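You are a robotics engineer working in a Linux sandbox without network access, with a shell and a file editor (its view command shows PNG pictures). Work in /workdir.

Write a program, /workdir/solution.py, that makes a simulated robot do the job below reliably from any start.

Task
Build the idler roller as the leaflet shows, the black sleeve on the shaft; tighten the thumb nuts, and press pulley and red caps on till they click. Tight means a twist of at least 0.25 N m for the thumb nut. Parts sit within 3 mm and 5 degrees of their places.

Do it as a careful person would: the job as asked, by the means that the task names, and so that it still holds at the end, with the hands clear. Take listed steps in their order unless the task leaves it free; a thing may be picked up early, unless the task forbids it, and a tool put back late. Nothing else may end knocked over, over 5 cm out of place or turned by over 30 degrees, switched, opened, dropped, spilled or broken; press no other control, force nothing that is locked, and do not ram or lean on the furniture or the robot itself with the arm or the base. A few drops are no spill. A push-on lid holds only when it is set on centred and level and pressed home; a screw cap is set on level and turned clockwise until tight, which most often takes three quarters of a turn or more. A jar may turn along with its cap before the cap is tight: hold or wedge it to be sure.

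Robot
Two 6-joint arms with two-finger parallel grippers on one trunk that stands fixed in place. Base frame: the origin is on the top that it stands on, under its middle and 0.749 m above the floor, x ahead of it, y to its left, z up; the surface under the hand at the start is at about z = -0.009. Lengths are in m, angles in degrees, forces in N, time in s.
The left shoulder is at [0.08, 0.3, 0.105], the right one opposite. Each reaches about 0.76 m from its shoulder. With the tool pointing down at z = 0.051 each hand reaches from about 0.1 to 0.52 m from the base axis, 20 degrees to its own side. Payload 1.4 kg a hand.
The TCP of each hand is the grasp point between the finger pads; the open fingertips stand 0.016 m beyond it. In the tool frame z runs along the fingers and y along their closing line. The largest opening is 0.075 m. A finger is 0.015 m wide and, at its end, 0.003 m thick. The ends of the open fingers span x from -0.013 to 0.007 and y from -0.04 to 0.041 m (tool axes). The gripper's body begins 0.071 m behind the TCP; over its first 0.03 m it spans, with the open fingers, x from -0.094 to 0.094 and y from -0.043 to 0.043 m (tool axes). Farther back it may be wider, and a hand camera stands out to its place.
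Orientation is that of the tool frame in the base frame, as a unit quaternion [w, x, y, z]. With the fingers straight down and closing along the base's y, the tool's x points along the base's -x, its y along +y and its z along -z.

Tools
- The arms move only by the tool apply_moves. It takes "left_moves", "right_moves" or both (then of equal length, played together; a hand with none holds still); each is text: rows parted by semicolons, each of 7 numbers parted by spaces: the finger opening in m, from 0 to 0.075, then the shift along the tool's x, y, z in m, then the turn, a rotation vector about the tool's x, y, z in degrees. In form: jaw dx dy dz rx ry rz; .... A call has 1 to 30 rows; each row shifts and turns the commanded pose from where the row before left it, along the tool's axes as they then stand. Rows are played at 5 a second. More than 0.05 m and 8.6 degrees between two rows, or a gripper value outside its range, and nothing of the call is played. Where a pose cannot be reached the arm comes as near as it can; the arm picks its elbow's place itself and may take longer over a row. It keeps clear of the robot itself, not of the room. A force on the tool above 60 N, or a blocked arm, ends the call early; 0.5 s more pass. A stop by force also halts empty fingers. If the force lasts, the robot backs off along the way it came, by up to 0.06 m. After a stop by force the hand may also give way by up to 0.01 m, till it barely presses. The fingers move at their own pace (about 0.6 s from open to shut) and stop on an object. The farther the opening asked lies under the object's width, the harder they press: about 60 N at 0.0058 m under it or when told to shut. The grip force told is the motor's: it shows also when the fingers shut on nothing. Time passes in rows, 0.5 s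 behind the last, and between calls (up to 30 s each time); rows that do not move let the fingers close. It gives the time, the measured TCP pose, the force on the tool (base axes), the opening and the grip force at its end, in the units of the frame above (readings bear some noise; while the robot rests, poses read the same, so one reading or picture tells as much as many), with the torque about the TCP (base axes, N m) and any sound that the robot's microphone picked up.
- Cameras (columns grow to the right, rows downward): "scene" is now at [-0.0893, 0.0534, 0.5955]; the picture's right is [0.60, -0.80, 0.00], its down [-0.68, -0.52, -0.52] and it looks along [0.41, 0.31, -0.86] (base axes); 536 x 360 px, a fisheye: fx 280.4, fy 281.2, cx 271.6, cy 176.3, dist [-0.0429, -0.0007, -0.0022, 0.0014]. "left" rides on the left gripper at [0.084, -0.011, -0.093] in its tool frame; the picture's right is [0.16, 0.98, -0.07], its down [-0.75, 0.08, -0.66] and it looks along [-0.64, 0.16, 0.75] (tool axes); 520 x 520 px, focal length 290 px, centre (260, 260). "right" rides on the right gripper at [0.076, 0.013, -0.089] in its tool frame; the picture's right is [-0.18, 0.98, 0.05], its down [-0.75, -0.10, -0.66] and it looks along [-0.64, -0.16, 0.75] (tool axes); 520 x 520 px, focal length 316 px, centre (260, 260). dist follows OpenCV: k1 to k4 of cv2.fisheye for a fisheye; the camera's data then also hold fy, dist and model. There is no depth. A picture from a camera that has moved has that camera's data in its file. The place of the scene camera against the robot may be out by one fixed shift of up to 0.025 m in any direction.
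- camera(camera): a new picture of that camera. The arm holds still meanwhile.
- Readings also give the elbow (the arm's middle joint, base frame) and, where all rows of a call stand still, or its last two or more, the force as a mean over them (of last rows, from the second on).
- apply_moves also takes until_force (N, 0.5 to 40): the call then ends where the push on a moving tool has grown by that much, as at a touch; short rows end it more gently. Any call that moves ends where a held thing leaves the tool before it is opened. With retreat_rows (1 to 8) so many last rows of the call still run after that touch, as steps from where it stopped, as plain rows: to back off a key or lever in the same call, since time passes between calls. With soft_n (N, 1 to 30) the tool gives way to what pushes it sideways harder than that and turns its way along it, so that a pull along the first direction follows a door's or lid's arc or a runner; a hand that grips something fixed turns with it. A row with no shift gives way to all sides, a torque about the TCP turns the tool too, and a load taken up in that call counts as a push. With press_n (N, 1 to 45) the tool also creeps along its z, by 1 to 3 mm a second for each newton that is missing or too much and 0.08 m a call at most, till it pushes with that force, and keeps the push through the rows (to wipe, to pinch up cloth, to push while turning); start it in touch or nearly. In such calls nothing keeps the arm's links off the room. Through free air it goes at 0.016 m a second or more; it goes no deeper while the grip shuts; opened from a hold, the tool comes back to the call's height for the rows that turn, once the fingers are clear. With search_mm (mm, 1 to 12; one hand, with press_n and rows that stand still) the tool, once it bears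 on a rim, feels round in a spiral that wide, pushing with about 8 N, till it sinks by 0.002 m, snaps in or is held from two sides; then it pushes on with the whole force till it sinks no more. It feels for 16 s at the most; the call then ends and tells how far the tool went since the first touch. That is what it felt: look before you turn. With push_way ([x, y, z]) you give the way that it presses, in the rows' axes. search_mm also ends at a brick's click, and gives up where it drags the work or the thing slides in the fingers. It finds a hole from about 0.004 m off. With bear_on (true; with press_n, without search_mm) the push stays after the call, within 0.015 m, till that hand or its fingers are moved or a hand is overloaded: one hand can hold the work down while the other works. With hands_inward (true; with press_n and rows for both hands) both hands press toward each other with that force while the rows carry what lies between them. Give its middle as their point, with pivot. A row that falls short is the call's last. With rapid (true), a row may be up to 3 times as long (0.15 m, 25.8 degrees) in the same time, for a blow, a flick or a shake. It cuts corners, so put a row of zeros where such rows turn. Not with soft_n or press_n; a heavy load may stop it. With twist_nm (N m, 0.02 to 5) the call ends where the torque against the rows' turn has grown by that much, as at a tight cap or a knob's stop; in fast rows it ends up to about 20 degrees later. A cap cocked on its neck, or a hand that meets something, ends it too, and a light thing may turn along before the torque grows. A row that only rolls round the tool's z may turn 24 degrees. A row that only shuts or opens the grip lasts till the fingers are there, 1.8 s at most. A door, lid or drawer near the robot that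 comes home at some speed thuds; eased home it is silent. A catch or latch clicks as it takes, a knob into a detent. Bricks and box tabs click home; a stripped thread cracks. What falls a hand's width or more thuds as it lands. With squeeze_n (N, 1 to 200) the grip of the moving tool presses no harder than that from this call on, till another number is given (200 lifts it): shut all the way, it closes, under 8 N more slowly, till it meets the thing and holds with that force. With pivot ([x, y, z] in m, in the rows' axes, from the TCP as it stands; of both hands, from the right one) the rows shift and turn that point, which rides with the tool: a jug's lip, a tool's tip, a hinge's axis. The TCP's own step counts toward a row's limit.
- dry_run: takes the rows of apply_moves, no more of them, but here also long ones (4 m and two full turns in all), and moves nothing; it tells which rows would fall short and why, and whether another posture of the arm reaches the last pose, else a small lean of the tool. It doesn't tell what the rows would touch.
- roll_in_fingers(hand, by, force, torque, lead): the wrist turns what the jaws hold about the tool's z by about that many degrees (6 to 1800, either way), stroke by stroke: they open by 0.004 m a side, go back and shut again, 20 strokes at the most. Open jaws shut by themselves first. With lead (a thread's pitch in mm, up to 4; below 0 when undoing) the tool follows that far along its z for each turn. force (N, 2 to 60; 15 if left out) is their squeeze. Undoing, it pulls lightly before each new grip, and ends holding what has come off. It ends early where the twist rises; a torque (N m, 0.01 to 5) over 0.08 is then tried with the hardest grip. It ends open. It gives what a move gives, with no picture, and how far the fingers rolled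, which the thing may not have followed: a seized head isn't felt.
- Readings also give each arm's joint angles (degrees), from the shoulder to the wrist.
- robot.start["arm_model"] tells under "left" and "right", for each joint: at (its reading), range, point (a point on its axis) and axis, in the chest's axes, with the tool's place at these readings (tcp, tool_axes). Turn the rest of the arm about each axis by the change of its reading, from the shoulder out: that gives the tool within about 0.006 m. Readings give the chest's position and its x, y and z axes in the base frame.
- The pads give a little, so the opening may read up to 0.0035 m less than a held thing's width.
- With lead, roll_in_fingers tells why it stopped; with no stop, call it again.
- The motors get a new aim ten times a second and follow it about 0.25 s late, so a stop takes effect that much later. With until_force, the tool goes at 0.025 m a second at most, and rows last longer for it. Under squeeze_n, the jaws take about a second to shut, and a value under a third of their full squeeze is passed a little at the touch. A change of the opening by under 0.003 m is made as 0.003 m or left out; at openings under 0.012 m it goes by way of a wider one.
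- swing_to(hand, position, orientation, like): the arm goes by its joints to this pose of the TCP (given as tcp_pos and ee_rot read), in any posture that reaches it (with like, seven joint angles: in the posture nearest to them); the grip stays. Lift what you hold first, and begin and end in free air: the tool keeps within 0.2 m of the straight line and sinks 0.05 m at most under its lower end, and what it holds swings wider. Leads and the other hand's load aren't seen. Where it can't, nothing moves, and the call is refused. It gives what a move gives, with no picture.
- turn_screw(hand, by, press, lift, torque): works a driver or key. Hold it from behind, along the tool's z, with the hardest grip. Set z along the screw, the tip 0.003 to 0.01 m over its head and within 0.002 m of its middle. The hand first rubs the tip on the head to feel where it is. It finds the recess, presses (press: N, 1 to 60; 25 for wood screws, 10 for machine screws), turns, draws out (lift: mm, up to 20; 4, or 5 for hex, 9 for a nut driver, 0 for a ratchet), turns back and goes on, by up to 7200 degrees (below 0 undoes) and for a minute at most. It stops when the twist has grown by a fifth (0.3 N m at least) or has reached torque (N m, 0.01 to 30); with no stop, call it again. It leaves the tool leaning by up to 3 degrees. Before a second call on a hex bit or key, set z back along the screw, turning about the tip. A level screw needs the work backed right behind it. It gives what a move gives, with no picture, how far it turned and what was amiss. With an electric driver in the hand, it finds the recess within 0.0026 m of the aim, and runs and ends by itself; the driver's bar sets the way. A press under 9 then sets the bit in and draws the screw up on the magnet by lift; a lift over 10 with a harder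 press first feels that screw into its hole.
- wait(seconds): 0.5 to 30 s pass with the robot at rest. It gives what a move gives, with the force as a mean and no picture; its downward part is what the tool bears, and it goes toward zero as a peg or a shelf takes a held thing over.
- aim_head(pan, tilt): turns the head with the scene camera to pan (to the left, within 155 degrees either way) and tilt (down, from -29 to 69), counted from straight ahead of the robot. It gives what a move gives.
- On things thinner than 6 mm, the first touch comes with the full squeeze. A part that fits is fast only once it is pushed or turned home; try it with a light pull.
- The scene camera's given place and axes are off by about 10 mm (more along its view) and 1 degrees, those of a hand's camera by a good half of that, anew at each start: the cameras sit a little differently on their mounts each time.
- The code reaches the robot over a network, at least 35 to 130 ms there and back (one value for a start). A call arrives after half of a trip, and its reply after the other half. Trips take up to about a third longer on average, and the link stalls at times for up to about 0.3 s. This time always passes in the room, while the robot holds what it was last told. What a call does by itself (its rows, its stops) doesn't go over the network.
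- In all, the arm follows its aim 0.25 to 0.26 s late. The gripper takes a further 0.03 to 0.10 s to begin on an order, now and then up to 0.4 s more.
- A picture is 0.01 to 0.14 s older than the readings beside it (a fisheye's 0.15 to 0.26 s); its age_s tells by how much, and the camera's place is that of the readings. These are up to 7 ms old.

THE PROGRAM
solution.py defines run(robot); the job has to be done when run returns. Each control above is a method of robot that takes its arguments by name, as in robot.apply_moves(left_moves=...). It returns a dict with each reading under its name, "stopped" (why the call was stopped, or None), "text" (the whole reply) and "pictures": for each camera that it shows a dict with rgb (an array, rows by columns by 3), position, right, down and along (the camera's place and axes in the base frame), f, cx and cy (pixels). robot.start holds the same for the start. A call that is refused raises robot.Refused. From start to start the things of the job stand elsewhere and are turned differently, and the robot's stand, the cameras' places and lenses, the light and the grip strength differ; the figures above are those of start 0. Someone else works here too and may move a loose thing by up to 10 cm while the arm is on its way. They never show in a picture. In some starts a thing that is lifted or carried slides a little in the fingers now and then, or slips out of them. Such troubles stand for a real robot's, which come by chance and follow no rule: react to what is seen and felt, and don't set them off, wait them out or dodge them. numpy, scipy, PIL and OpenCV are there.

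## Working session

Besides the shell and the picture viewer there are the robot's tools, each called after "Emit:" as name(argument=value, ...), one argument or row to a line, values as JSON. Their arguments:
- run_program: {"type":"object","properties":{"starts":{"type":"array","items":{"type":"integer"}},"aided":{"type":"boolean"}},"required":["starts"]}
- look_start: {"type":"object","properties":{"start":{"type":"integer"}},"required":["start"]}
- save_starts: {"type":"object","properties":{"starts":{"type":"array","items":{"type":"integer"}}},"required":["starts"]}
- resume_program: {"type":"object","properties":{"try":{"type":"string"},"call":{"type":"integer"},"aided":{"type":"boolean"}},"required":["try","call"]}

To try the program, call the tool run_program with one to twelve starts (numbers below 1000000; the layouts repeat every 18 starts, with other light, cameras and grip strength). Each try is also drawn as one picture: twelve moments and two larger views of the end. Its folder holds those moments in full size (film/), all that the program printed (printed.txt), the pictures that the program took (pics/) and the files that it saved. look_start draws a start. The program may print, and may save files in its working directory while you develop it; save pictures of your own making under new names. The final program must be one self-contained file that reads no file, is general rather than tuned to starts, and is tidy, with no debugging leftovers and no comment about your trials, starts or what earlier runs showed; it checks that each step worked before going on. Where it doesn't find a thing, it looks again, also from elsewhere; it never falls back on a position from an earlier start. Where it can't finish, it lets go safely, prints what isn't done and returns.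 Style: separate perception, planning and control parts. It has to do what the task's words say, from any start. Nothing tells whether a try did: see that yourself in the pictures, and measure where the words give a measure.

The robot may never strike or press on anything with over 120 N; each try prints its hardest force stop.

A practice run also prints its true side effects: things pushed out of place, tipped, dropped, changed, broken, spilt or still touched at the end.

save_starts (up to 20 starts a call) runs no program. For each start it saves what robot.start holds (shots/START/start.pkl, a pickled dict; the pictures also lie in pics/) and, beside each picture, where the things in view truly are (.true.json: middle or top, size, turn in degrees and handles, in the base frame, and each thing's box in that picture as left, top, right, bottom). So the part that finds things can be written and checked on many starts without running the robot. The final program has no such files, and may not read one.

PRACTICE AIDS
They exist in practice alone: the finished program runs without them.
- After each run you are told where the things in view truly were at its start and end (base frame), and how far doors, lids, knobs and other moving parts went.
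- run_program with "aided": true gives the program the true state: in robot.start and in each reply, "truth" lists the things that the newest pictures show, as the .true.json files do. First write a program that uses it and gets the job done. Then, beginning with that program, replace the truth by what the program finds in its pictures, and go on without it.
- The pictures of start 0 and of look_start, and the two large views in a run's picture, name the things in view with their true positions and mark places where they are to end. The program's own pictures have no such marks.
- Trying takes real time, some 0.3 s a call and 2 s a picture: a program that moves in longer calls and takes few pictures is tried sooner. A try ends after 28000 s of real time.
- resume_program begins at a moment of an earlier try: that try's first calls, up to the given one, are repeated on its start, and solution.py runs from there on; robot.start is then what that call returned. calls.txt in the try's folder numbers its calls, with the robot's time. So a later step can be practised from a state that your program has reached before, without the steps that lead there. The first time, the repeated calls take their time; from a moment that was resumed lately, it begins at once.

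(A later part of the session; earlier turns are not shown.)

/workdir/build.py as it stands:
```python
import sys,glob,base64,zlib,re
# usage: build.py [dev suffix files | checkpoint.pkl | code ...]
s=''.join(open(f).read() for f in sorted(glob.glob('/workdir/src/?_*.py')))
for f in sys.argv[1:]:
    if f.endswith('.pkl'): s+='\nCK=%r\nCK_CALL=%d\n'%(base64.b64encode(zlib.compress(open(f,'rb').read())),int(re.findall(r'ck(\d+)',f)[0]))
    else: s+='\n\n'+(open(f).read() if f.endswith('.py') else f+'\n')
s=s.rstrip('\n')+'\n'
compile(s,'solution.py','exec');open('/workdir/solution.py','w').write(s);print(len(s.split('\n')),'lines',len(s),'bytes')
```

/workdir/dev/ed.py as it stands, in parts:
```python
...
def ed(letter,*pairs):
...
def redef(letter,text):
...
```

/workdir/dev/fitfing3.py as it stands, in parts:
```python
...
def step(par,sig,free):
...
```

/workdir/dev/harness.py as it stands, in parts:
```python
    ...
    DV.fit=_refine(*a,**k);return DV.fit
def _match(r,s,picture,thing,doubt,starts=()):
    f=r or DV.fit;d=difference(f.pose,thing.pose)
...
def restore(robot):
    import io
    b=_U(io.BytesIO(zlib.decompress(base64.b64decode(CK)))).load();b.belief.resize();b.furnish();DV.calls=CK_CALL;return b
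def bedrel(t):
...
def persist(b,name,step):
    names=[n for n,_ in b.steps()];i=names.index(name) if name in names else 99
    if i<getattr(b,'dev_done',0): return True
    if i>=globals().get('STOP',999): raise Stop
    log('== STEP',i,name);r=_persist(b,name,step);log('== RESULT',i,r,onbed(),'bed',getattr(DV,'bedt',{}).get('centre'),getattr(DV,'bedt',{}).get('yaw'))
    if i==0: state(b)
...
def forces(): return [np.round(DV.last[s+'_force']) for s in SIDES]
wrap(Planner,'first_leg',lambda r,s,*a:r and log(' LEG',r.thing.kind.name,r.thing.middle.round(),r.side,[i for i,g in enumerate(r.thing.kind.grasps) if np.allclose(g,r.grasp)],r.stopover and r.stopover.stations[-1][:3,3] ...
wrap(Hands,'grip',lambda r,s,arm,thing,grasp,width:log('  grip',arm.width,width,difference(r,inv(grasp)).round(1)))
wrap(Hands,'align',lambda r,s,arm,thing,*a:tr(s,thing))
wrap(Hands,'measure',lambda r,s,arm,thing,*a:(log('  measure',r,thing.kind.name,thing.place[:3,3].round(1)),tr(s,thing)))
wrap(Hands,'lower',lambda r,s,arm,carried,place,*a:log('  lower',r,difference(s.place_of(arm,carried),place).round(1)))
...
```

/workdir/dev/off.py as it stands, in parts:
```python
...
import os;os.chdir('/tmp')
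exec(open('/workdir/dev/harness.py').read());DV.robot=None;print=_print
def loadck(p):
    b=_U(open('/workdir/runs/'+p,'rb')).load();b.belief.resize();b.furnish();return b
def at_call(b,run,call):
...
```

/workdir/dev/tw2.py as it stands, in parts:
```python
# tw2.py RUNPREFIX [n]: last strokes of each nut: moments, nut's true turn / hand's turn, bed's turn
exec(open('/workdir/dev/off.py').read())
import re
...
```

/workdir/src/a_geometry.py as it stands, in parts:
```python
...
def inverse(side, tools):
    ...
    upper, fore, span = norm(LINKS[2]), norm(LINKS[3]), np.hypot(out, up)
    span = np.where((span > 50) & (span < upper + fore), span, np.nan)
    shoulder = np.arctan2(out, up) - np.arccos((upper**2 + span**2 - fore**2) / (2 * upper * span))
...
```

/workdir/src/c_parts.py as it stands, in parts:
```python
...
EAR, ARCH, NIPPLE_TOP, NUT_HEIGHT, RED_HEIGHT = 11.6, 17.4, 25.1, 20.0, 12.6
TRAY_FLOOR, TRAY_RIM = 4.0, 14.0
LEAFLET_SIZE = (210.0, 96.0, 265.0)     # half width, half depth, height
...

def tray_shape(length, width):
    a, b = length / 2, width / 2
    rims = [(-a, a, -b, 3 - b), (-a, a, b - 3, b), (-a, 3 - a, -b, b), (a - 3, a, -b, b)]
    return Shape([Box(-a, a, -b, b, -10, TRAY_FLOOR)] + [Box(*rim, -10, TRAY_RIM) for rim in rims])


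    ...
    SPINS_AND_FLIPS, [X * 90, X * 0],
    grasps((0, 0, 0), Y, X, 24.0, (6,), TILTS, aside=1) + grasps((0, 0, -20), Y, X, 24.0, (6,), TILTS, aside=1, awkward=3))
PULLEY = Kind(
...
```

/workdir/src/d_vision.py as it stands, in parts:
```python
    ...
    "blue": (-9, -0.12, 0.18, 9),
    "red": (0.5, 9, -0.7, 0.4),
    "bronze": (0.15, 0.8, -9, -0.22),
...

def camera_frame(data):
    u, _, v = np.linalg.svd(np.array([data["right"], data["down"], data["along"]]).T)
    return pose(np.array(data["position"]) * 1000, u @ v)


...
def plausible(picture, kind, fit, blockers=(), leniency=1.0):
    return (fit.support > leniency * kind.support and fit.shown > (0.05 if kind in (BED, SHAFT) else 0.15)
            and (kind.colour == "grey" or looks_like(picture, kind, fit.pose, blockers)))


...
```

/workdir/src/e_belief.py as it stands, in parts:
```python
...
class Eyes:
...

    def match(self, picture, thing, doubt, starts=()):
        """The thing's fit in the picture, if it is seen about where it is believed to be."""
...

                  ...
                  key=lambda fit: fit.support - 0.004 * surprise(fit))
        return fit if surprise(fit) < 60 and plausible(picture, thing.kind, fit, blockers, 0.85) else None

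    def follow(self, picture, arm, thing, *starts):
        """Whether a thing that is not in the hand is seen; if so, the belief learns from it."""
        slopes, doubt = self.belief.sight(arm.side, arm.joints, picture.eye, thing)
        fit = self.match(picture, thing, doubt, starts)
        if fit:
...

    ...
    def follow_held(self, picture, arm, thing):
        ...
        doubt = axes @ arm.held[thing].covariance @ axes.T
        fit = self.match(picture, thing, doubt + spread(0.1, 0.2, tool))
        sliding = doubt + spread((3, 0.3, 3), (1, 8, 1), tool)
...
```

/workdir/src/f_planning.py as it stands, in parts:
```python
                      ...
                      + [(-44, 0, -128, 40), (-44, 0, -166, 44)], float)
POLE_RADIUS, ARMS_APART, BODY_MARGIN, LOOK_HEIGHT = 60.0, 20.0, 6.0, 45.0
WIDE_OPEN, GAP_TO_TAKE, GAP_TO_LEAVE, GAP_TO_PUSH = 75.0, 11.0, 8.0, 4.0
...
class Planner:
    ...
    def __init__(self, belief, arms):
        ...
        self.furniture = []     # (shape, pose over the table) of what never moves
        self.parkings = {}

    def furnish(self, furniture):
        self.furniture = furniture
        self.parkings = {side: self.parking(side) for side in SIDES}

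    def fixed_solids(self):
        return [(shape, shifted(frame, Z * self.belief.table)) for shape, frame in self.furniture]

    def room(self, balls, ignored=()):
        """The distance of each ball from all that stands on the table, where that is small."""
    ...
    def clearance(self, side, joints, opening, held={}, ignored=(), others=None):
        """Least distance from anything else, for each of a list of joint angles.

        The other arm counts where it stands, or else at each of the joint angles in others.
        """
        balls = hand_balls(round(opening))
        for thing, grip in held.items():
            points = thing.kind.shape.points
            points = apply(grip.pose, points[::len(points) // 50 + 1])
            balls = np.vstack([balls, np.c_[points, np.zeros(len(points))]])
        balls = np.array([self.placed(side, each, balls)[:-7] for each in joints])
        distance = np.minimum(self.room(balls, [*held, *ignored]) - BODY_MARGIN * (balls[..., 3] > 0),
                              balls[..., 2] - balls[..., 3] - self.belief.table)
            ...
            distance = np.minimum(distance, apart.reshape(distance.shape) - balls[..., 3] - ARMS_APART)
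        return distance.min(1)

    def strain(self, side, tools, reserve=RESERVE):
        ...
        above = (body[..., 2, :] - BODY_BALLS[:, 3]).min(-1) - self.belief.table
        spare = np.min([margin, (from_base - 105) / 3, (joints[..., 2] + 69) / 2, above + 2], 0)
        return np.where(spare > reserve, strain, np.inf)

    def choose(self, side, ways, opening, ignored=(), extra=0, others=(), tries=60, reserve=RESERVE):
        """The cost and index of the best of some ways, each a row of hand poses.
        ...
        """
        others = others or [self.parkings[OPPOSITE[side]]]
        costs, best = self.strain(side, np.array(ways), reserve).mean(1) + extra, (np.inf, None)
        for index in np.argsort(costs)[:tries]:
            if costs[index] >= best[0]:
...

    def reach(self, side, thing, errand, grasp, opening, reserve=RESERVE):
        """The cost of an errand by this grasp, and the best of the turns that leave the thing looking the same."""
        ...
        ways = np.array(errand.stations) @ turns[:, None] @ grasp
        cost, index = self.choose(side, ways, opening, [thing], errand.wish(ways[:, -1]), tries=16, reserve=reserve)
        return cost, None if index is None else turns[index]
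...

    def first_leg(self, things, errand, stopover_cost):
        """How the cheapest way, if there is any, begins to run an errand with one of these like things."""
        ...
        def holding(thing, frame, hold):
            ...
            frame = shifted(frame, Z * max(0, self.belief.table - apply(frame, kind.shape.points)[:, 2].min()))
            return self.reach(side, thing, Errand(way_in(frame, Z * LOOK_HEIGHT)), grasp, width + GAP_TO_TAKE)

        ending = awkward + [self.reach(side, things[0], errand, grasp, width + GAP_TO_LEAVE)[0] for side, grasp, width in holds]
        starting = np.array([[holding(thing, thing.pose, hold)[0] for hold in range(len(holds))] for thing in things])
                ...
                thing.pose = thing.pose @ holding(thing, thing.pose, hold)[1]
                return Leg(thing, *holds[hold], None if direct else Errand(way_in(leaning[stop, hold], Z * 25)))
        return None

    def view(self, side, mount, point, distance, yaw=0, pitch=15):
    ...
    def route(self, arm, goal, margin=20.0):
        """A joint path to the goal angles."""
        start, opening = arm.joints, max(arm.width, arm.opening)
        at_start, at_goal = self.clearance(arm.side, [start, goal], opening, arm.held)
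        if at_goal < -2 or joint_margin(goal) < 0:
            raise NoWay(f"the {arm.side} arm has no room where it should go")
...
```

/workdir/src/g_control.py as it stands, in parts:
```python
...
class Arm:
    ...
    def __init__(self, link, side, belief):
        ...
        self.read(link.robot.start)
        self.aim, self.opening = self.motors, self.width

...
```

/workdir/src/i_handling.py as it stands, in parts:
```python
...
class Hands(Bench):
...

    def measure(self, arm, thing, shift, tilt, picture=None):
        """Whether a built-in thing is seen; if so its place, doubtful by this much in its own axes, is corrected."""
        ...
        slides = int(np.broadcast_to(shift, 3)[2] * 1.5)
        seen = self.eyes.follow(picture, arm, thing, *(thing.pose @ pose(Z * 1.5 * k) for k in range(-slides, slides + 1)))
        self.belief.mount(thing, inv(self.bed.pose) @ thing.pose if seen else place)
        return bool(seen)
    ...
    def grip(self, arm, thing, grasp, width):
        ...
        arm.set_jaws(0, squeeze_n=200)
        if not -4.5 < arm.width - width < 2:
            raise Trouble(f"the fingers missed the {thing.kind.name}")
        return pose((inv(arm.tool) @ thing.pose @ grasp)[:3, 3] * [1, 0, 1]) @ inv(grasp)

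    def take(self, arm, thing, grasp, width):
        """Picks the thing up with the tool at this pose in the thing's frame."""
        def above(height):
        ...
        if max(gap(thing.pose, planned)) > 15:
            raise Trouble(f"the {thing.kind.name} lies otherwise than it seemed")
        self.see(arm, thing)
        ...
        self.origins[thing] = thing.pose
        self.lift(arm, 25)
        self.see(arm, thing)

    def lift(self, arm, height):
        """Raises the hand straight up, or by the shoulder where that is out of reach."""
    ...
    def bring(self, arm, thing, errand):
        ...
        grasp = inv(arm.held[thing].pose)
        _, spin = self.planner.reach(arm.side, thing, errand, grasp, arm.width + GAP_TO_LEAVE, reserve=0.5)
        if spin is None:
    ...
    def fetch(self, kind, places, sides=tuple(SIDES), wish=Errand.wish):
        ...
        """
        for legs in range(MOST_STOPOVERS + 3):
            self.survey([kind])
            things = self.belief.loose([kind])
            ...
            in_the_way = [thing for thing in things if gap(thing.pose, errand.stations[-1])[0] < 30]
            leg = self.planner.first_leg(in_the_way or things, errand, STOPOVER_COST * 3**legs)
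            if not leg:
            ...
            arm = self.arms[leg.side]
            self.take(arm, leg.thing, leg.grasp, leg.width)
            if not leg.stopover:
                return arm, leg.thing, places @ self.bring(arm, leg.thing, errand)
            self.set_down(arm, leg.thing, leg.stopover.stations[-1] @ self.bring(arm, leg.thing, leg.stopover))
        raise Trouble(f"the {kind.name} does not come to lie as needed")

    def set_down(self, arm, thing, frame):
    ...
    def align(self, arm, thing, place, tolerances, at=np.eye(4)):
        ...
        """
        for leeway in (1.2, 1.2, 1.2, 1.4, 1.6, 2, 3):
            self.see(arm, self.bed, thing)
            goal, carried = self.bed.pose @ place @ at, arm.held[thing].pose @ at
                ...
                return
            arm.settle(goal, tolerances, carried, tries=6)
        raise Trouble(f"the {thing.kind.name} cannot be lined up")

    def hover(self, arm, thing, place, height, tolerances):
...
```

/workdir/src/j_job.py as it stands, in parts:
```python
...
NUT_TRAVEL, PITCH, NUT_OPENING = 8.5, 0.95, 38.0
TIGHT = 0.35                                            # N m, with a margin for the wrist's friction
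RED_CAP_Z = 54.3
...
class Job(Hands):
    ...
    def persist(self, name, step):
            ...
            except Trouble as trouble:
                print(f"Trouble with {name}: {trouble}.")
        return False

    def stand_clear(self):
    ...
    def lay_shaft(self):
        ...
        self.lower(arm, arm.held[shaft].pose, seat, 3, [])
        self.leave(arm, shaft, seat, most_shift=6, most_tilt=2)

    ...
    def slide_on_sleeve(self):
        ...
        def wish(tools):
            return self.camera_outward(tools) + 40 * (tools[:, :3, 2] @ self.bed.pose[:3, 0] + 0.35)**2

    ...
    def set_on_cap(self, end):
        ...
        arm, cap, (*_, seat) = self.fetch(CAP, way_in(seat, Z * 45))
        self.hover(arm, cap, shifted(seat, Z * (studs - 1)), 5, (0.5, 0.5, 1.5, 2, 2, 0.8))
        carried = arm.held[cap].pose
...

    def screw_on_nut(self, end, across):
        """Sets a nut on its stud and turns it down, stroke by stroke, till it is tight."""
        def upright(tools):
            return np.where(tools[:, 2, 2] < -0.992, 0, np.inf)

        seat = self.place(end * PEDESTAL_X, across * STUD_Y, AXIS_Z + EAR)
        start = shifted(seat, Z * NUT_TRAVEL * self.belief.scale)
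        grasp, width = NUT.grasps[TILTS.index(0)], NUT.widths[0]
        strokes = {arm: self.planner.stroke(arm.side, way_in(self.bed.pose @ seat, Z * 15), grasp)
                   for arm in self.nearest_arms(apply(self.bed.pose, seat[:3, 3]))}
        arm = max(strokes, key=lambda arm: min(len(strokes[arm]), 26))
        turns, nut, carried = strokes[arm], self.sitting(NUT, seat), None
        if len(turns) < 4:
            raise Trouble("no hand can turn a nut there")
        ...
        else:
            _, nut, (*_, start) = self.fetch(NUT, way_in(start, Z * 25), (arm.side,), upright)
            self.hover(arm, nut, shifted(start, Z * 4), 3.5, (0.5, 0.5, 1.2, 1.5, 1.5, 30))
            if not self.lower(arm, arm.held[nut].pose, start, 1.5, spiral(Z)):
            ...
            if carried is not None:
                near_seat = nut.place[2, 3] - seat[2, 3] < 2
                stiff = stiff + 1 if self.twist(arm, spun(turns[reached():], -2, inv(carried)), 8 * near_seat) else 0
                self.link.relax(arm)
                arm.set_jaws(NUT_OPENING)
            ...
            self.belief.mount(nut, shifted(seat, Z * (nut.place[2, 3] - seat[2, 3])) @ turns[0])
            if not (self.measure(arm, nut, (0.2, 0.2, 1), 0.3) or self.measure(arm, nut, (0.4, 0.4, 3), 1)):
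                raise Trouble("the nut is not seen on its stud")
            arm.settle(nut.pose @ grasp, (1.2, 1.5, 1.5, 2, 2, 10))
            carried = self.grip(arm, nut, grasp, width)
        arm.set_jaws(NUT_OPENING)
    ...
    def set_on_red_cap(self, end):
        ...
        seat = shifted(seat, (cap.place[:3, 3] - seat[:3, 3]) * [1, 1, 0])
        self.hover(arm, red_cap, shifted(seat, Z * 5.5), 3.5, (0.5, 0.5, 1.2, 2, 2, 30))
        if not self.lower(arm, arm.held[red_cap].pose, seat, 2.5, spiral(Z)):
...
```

```bash
cd /workdir && cat > /tmp/e1.py <<'EOF'
exec(open('/workdir/dev/ed.py').read())
ed('a','''    span = np.where((span > 50) & (span < upper + fore), span, np.nan)''','''    span = np.where((span > 50) & (span < upper + fore + 5), np.minimum(span, upper + fore - 0.3), np.nan)''')
ed('c','''    rims = [(-a, a, -b, 3 - b), (-a, a, b - 3, b), (-a, 3 - a, -b, b), (a - 3, a, -b, b)]
''','''    rims = [(-a, a, -b, rim - b), (-a, a, b - rim, b), (-a, rim - a, -b, b), (a - rim, a, -b, b)]
''','''def tray_shape(length, width):
    a, b = length / 2, width / 2
''','''def tray_shape(length, width):
    """A tray, with its rims thickened by what their place may be off."""
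    a, b, rim = length / 2 + 4, width / 2 + 4, 8
''','4.0, 14.0','4.0, 14.5',
'''    grasps((0, 0, 0), Y, X, 24.0, (6,), TILTS, aside=1) + grasps((0, 0, -20), Y, X, 24.0, (6,), TILTS, aside=1, awkward=3))''',
'''    [hold for z in (0, -10, -20) for hold in grasps((0, 0, z), Y, X, 24.0, (6,), (*TILTS, -35), aside=1, awkward=-0.15 * z)])''')
ed('d','(0.5, 9, -0.7, 0.4)','(0.5, 9, -1.4, 0.7)',
'''            and (kind.colour == "grey" or looks_like(''','''            and (kind.colour == "grey" or leniency == EXPECTED or looks_like(''',
'''

def camera_frame(''','''LIKELY, EXPECTED = 0.85, 0.6    # share of the usual support that will do for a thing, by how surely it is there


def camera_frame(''')
ed('e','def match(self, picture, thing, doubt, starts=()):','def match(self, picture, thing, doubt, starts=(), leniency=LIKELY):','fit, blockers, 0.85)','fit, blockers, leniency)',
'def follow(self, picture, arm, thing, *starts):','def follow(self, picture, arm, thing, *starts, leniency=LIKELY):','self.match(picture, thing, doubt, starts)','self.match(picture, thing, doubt, starts, leniency)',
'doubt + spread(0.1, 0.2, tool))','doubt + spread(0.1, 0.2, tool), leniency=EXPECTED)')
ed('f','''POLE_RADIUS, ARMS''','''# The robot refuses to bring these balls, on the hand as it is read, to the feet of its arms.
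GUARD_BALLS = np.array([(x, y * sign, z, radius) for sign in (1, -1)
                        for x, y, z, radius in ((-2, 35, 4, 64), (-5, 43, -51, 71), (-57, 38, -50, 73))], float)
ARM_FEET = np.array([(61, y, 48) for y in (-369, -231, 231, 369)], float)
POLE_RADIUS, ARMS''',
'''        self.parkings = {}

''','''        self.parkings = {}
        self.goals = []         # (side, hand pose) of the routes in this attempt
        self.mishaps = []       # (side, hand pose, awkwardness) of those in attempts that failed

    def conclude(self, worked):
        """Ends an attempt. If it failed, the next one is to use other hand poses, above all for the last ones."""
        blamed = [(side, tool, 1 + 5 * 0.5**age) for age, (side, tool) in enumerate(reversed(self.goals))]
        self.goals, self.mishaps = [], [] if worked else self.mishaps + blamed

''',
'''        """Least distance from anything else, for each of a list of joint angles.
''','''        """Least distance from anything else, for each of a list of joint angles and the opening at each.
''',
'''        balls = hand_balls(round(opening))
        for thing, grip in held.items():
            points = thing.kind.shape.points
            points = apply(grip.pose, points[::len(points) // 50 + 1])
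            balls = np.vstack([balls, np.c_[points, np.zeros(len(points))]])
        balls = np.array([self.placed(side, each, balls)[:-7] for each in joints])
''','''        loads = [apply(grip.pose, thing.kind.shape.points) for thing, grip in held.items()]
        loads = [np.pad(points[::len(points) // 50 + 1], ((0, 0), (0, 1))) for points in loads]
        balls = np.array([self.placed(side, each, np.vstack([hand_balls(round(width)), *loads]))[:-7]
                          for each, width in zip(joints, np.broadcast_to(opening, len(joints)))])
''',
'''        return distance.min(1)
''','''        guarded = [cdist(ARM_FEET, apply(forward(side, each), GUARD_BALLS[:, :3])) - GUARD_BALLS[:, 3] for each in joints]
        return np.minimum(distance.min(1), np.min(guarded, (1, 2)))
''','(joints[..., 2] + 69) / 2','(joints[..., 2] + 70) / 2.5',
'''        others = others or [self.parkings[OPPOSITE[side]]]
        costs, best = self.strain(side, np.array(ways), reserve).mean(1) + extra, (np.inf, None)
''','''        ways, others, best = np.array(ways), others or [self.parkings[OPPOSITE[side]]], (np.inf, None)
        strains = self.strain(side, ways, reserve)
        costs = (strains.mean(1) + strains.max(1)) / 2 + self.misgivings(side, ways[:, 0]) + extra
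''',
'''    def choose(self''','''    def misgivings(self, side, tools):
        """How awkward hand poses count for being like those of attempts that failed."""
        def unlikeness(tool):
            return (norm(tools[:, :3, 3] - tool[:3, 3]) / 40)**2 + 3 * np.sum((tools - tool)[:, :3, :3]**2, (1, 2))

        return sum(cost * np.exp(-unlikeness(tool)) for whose, tool, cost in self.mishaps if whose == side)

    def choose(self''',
'def reach(self, side, thing, errand, grasp, opening, reserve=RESERVE):','def reach(self, side, thing, errand, grasp, width, gap_at_end, reserve):',
'''        cost, index = self.choose(side, ways, opening, [thing],''','''        openings = [width] * (len(errand.stations) - 1) + [width + gap_at_end]
        cost, index = self.choose(side, ways, openings, [thing],''',
'def first_leg(self, things, errand, stopover_cost):','def first_leg(self, things, errand, stopover_cost, reserve=RESERVE):',
'grasp, width + GAP_TO_TAKE)\n\n        ending','grasp, width, GAP_TO_TAKE, reserve)\n\n        ending',
'grasp, width + GAP_TO_LEAVE)[0]','grasp, width, GAP_TO_LEAVE, reserve)[0]',
'''Z * 25)))
        return None
''','''Z * 25)))
        return self.first_leg(things, errand, stopover_cost, 1) if reserve > 1 else None
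''',
'''        start, opening = arm.joints, max(arm.width, arm.opening)
''','''        start, opening = arm.joints, max(arm.width, arm.opening)
        self.goals.append((arm.side, self.belief.tool(arm.side, goal)))
''','at_goal < -2','at_goal < -5')
redef('f','''
    def stroke(self, side, frames, grasp, opening, ignored):
        """The longest row of turns, clockwise, through which a hand can spin a thing at each of these poses."""
        spins = bearing(frames[0][:3, 3] - arm_base(side)) - bearing(-(frames[0] @ grasp)[:3, 0]) + np.arange(112, -113, -8)
        turns = np.array([turn(Z * spin) for spin in spins])
        able = [self.choose(side, [way], opening, ignored, -self.misgivings(side, way[:1]))[0] < 14
                for way in np.array(frames) @ turns[:, None] @ grasp]
        rows = [list(row) for can, row in itertools.groupby(range(len(spins)), lambda index: able[index]) if can]
        return turns[max(rows, key=len, default=[])]
''')
ed('g','self.aim, self.opening = self.motors, self.width','self.aim, self.opening = self.motors, WIDE_OPEN')
ed('i','def measure(self, arm, thing, shift, tilt, picture=None):','def measure(self, arm, thing, shift, tilt, picture=None, leniency=LIKELY):',
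'''        seen = self.eyes.follow(picture, arm, thing, *(thing.pose @ pose(Z * 1.5 * k) for k in range(-slides, slides + 1)))
''','''        starts = [thing.pose @ pose(Z * 1.5 * k) for k in range(-slides, slides + 1)]
        seen = self.eyes.follow(picture, arm, thing, *starts, leniency=leniency)
''',
'''width < 2:
            raise''','''width < 2:
            self.forget(*{thing} & {*self.belief.loose()})
            raise''',
'''        """Picks the thing up with the tool at this pose in the thing's frame."""''','''        """Picks the thing up with the tool at this pose in its frame, unless it lies otherwise than it seemed."""''',
'''            raise Trouble(f"the {thing.kind.name} lies otherwise than it seemed")''','''            return False''',
'''        self.lift(arm, 25)
        self.see(arm, thing)
''','''        self.lift(arm, 25)
        self.see(arm, thing)
        return True
''','arm.width + GAP_TO_LEAVE, reserve=0.5)','arm.width, GAP_TO_LEAVE, reserve=0)',
'''        for legs in range(MOST_STOPOVERS + 3):
''','''        stopover_cost = STOPOVER_COST
        for _ in range(MOST_STOPOVERS + 4):
''','STOPOVER_COST * 3**legs)','stopover_cost)',
'''            self.take(arm, leg.thing, leg.grasp, leg.width)
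''','''            if not self.take(arm, leg.thing, leg.grasp, leg.width):
                continue
''','''leg.stopover))
        raise''','''leg.stopover))
            stopover_cost *= 3
        raise''',
'''(1.2, 1.2, 1.2, 1.4, 1.6, 2, 3):
''','''(1.2, 1.2, 1.2, 1.4, 1.6, 2, 2.5, 3, 4, 6):
''','''                return
            arm.settle(goal, tolerances, carried, tries=6)
''','''                return
            if not arm.settle(goal, tolerances, carried, tries=6) and leeway in (1.4, 2.5):
                arm.friction, arm.bias = FRICTION, np.zeros(6)
                arm.renew_aim()
''')
ed('j','TIGHT = 0.35 ','TIGHT = 0.32 ','most_shift=6, most_tilt=2)','most_shift=6, most_tilt=7)',
'''                step()
                return True
''','''                step()
                self.planner.conclude(worked=True)
                return True
''','''{trouble}.")
''','''{trouble}.")
                self.planner.conclude(worked=False)
''',
'40 * (tools[:, :3, 2] @ self.bed.pose[:3, 0] + 0.35)**2','40 * np.maximum(tools[:, :3, 2] @ self.bed.pose[:3, 0] + 0.35, 0)**2',
'(0.5, 0.5, 1.5, 2, 2, 0.8)','(0.5, 0.5, 2.5, 2, 2, 0.8)','3.5, (0.5, 0.5, 1.2, 1.5, 1.5, 30)','4, (0.5, 0.5, 2, 1.5, 1.5, 30)','3.5, (0.5, 0.5, 1.2, 2, 2, 30)','4, (0.5, 0.5, 2, 2, 2, 30)',
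'''        def upright(tools):
            return np.where(tools[:, 2, 2] < -0.992, 0, np.inf)

''','''        def as_for_turning(tools):
            return np.where(tools[:, 2, :3] @ grasp[2, :3] > 0.992, 0, np.inf)

''','(arm.side,), upright)','(arm.side,), as_for_turning)',
'''        grasp, width = NUT.grasps[TILTS.index(0)], NUT.widths[0]
        strokes = {arm: self.planner.stroke(arm.side, way_in(self.bed.pose @ seat, Z * 15), grasp)
                   for arm in self.nearest_arms(apply(self.bed.pose, seat[:3, 3]))}
        arm = max(strokes, key=lambda arm: min(len(strokes[arm]), 26))
        turns, nut, carried = strokes[arm], self.sitting(NUT, seat), None
''','''        nut, carried = self.sitting(NUT, seat), None
        arm, grasp, turns = self.best_stroke(seat, nut)
''','self.grip(arm, nut, grasp, width)','self.grip(arm, nut, grasp, NUT.widths[0])',
'(0.4, 0.4, 3), 1))','(0.4, 0.4, 3), 1, leniency=EXPECTED))',
'''inv(carried)), 8 * near_seat) else 0''','''inv(carried)), near_seat or stiff > 0) else stiff''',
'''    def screw_on_nut(''','''    def best_stroke(self, seat, nut):
        """The arm, the grasp and the row of turns that suit a nut at this seat: a long stroke, and upright."""
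        frames, options = way_in(self.bed.pose @ seat, Z * 15), []
        for tilt, arm in itertools.product((0, 10, -10, 20, -20, 30, -30), self.nearest_arms(frames[0][:3, 3])):
            grasp = NUT.grasps[TILTS.index(tilt)]
            turns = self.planner.stroke(arm.side, frames, grasp, NUT_OPENING, [nut])
            options.append((min(len(turns), 26) * (1 - abs(tilt) / 100 - 0.2 * bool(tilt)), arm, grasp, turns))
        return max(options, key=lambda option: option[0])[1:]

    def screw_on_nut(''')
redef('j','''
    def twist(self, arm, path, near_seat):
        """Turns the hand along a path; returns whether the nut got stiff.

        Near the seat it does so a little at a time, and bears down so that the bed stays put.
        """
        aims, rows = np.array(arm.aims_along(path)) + arm.lead_for(-Z * 10 * near_seat), 3 if near_seat else 15
        for first in range(0, len(path), rows):
            arm.play(aims[first:first + rows], path[first:first + rows], rest=0)
            if arm.moment[2] > TIGHT:
                return True
        return False
''')
ed('/workdir/dev/harness.py','def _match(r,s,picture,thing,doubt,starts=()):','def _match(r,s,picture,thing,doubt,*a,**k):',
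"wrap(Hands,'measure',lambda r,s,arm,thing,*a:","wrap(Hands,'measure',lambda r,s,arm,thing,*a,**k:",
"lambda r,s,*a:r and log(' LEG',","lambda r,s,*a:r and log(' LEG' if len(a)<4 else ' LOWLEG',",
"b.belief.resize();b.furnish();DV","b.belief.resize();b.planner.goals=[];b.planner.mishaps=[];b.furnish();DV")
ed('/workdir/dev/off.py','b.belief.resize();b.furnish()','b.belief.resize();b.planner.goals=[];b.planner.mishaps=[];b.furnish()')
EOF
python /tmp/e1.py && python build.py dev/harness.py && cat > /tmp/t13.py <<'EOF'
exec(open('/workdir/dev/off.py').read())
s=int(sys.argv[1]);run='050_start%d'%s
b=ck(run,3);P=b.planner;out=[]
def plan(kind,places,sides=tuple(SIDES),wish=Errand.wish):
    t=time.time();E=Errand([b.bed.pose@p for p in places],sides,wish);l=b.planner.first_leg(b.belief.loose([kind]),E,4) if b.belief.loose([kind]) else None
    out.append((kind.name[:3],desc(l),round(time.time()-t)));raise Stop
def tr_(i,f):
    global b
    b=ck(run,i);b.fetch=plan
    try: f()
    except Stop: pass
    except Exception as e: out.append(repr(e))
tr_(3,lambda:b.slide_on_sleeve());tr_(8,lambda:b.set_on_cap(1));tr_(9,lambda:b.set_on_cap(-1))
for i,(e,a) in enumerate(itertools.product((1,-1),(1,-1))):
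    b=ck(run,10+i);seat=b.place(e*PEDESTAL_X,a*STUD_Y,AXIS_Z+EAR);arm,g,t=b.best_stroke(seat,b.sitting(NUT,seat));out.append((arm.side[0],round(np.degrees(np.arcsin(g[2,0]))),len(t)))
tr_(13,lambda:b.screw_on_nut(-1,-1))
print(s,b.dev_done,*out)
EOF
nproc; for s in 54 55 57 59 61 64 66 67 68 69 70 71; do echo $s; done | xargs -P 4 -n1 python /tmp/t13.py
```

```text
2837 lines 145922 bytes
2
59 14 ('sle', ('l', 5, [150.0, 30.0, 3.0]), 6) ('bea', ('r', 7, None), 1) ('bea', ('r', 11, [150.0, 30.0, -9.0]), 1) ('l', 0, 29) ('l', 0, 29) ('l', 0, 29) ('l', 0, 29) ('thu', ('r', 5, [180.0, -30.0, -8.0]), 2)
54 4 ('sle', ('l', 5, [120.0, 30.0, 4.0]), 6) ('bea', ('l', 7, None), 1) ('bea', ('l', 7, None), 1) ('l', 0, 29) ('l', 0, 29) ('l', 0, 29) ('l', 0, 29) ('thu', ('l', 5, None), 6)
55 14 ('sle', ('l', 5, [210.0, 120.0, 4.0]), 11) ('bea', ('l', 11, None), 1) ('bea', ('l', 11, None), 1) ('l', 0, 29) ('l', 0, 29) ('l', 0, 29) ('l', 0, 29) ('thu', ('r', 5, [120.0, -30.0, -7.0]), 2)
57 10 ('sle', ('l', 5, [150.0, 30.0, 9.0]), 6) ('bea', ('r', 9, None), 1) ('bea', ('r', 5, None), 1) ('l', 0, 29) ('l', 0, 29) ('l', 0, 29) ('l', 0, 29) ('thu', ('r', 5, [150.0, -30.0, -1.0]), 4)
66 12 ('sle', ('r', 3, None), 5) ('bea', ('r', 13, None), 1) ('bea', ('r', 11, None), 1) ('r', 10, 29) ('r', 30, 10) ('r', 0, 29) ('r', 0, 29) ('thu', ('r', 5, None), 3)
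61 14 ('sle', ('l', 5, [150.0, 30.0, 8.0]), 6) ('bea', ('r', 9, None), 1) ('bea', ('r', 11, [150.0, 0.0, -4.0]), 1) ('l', 0, 29) ('l', 0, 29) ('l', 0, 29) ('l', 0, 29) ('thu', ('r', 5, [150.0, 0.0, -4.0]), 2)
64 3 ('sle', ('l', 5, [150.0, 0.0, 5.0]), 5) ('bea', ('r', 11, [150.0, -30.0, -6.0]), 1) ('bea', ('r', 11, [150.0, -30.0, -6.0]), 1) ('l', 0, 29) ('l', 0, 29) ('l', 0, 29) ('l', 0, 29) ('thu', ('l', 5, None), 4)
67 14 ('sle', ('l', 5, [150.0, 60.0, 7.0]), 5) ('bea', ('r', 11, None), 1) ('bea', ('r', 13, None), 1) ('r', 0, 29) ('l', 0, 29) ('l', 0, 29) ('l', 0, 29) ('thu', ('r', 6, [150.0, -30.0, -5.0]), 1)
68 14 ('sle', ('r', 3, None), 6) ('bea', ('r', 11, None), 1) ('bea', ('r', 11, None), 1) ('r', 0, 29) ('r', 0, 29) ('r', 0, 29) ('r', 0, 29) ('thu', ('r', 5, None), 2)
69 14 ('sle', ('l', 5, [150.0, 30.0, 10.0]), 7) ('bea', ('r', 10, None), 1) ('bea', ('r', 5, [150.0, 30.0, -3.0]), 0) ('l', 0, 29) ('l', 0, 29) ('l', 0, 29) ('l', 0, 29) ('thu', ('r', 5, [300.0, -30.0, -3.0]), 2)
70 14 ('sle', ('l', 3, [420.0, 0.0, 10.0]), 6) ('bea', ('l', 9, None), 2) ('bea', ('l', 7, None), 1) ('l', 0, 29) ('l', 0, 29) ('l', -10, 28) ('l', 0, 29) ('thu', ('r', 9, [271.0, -0.0, -2.0]), 2)
71 14 ('sle', ('l', 4, [210.0, 90.0, 11.0]), 6) ('bea', ('l', 9, None), 1) ('bea', ('l', 9, None), 1) ('l', 0, 29) ('l', 0, 29) ('l', 0, 29) ('l', 0, 29) ('thu', ('r', 6, [300.0, 30.0, -3.0]), 2)
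```

```bash
cd /workdir && cat > /tmp/e2.py <<'EOF'
exec(open('/workdir/dev/ed.py').read())
ed('j','''                near_seat = nut.place[2, 3] - seat[2, 3] < 2
                stiff = stiff + 1 if self.twist(arm, spun(turns[reached():], -2, inv(carried)), near_seat or stiff > 0) else stiff
''','''                near_seat = stiff > 0 or nut.place[2, 3] - seat[2, 3] < 2
                twist = self.twist(arm, spun(turns[reached():], -2, inv(carried)), near_seat)
                stiff = 0 if twist < TIGHT / 2 else stiff + (twist > TIGHT)
''')
redef('j','''
    def twist(self, arm, path, near_seat):
        """Turns the hand along a path, or till the nut is tight; returns the greatest twist felt.

        Near the seat it does so a little at a time, and bears down so that the bed stays put.
        """
        aims, rows = np.array(arm.aims_along(path)) + arm.lead_for(-Z * 10 * near_seat), 3 if near_seat else 15
        greatest = 0
        for first in range(0, len(path), rows):
            arm.play(aims[first:first + rows], path[first:first + rows], rest=0)
            greatest = max(greatest, arm.moment[2])
            if greatest > TIGHT:
                break
        return greatest
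''')
EOF
python /tmp/e2.py && python build.py dev/harness.py "QUIT=1"
```

```text
2843 lines 146072 bytes
```

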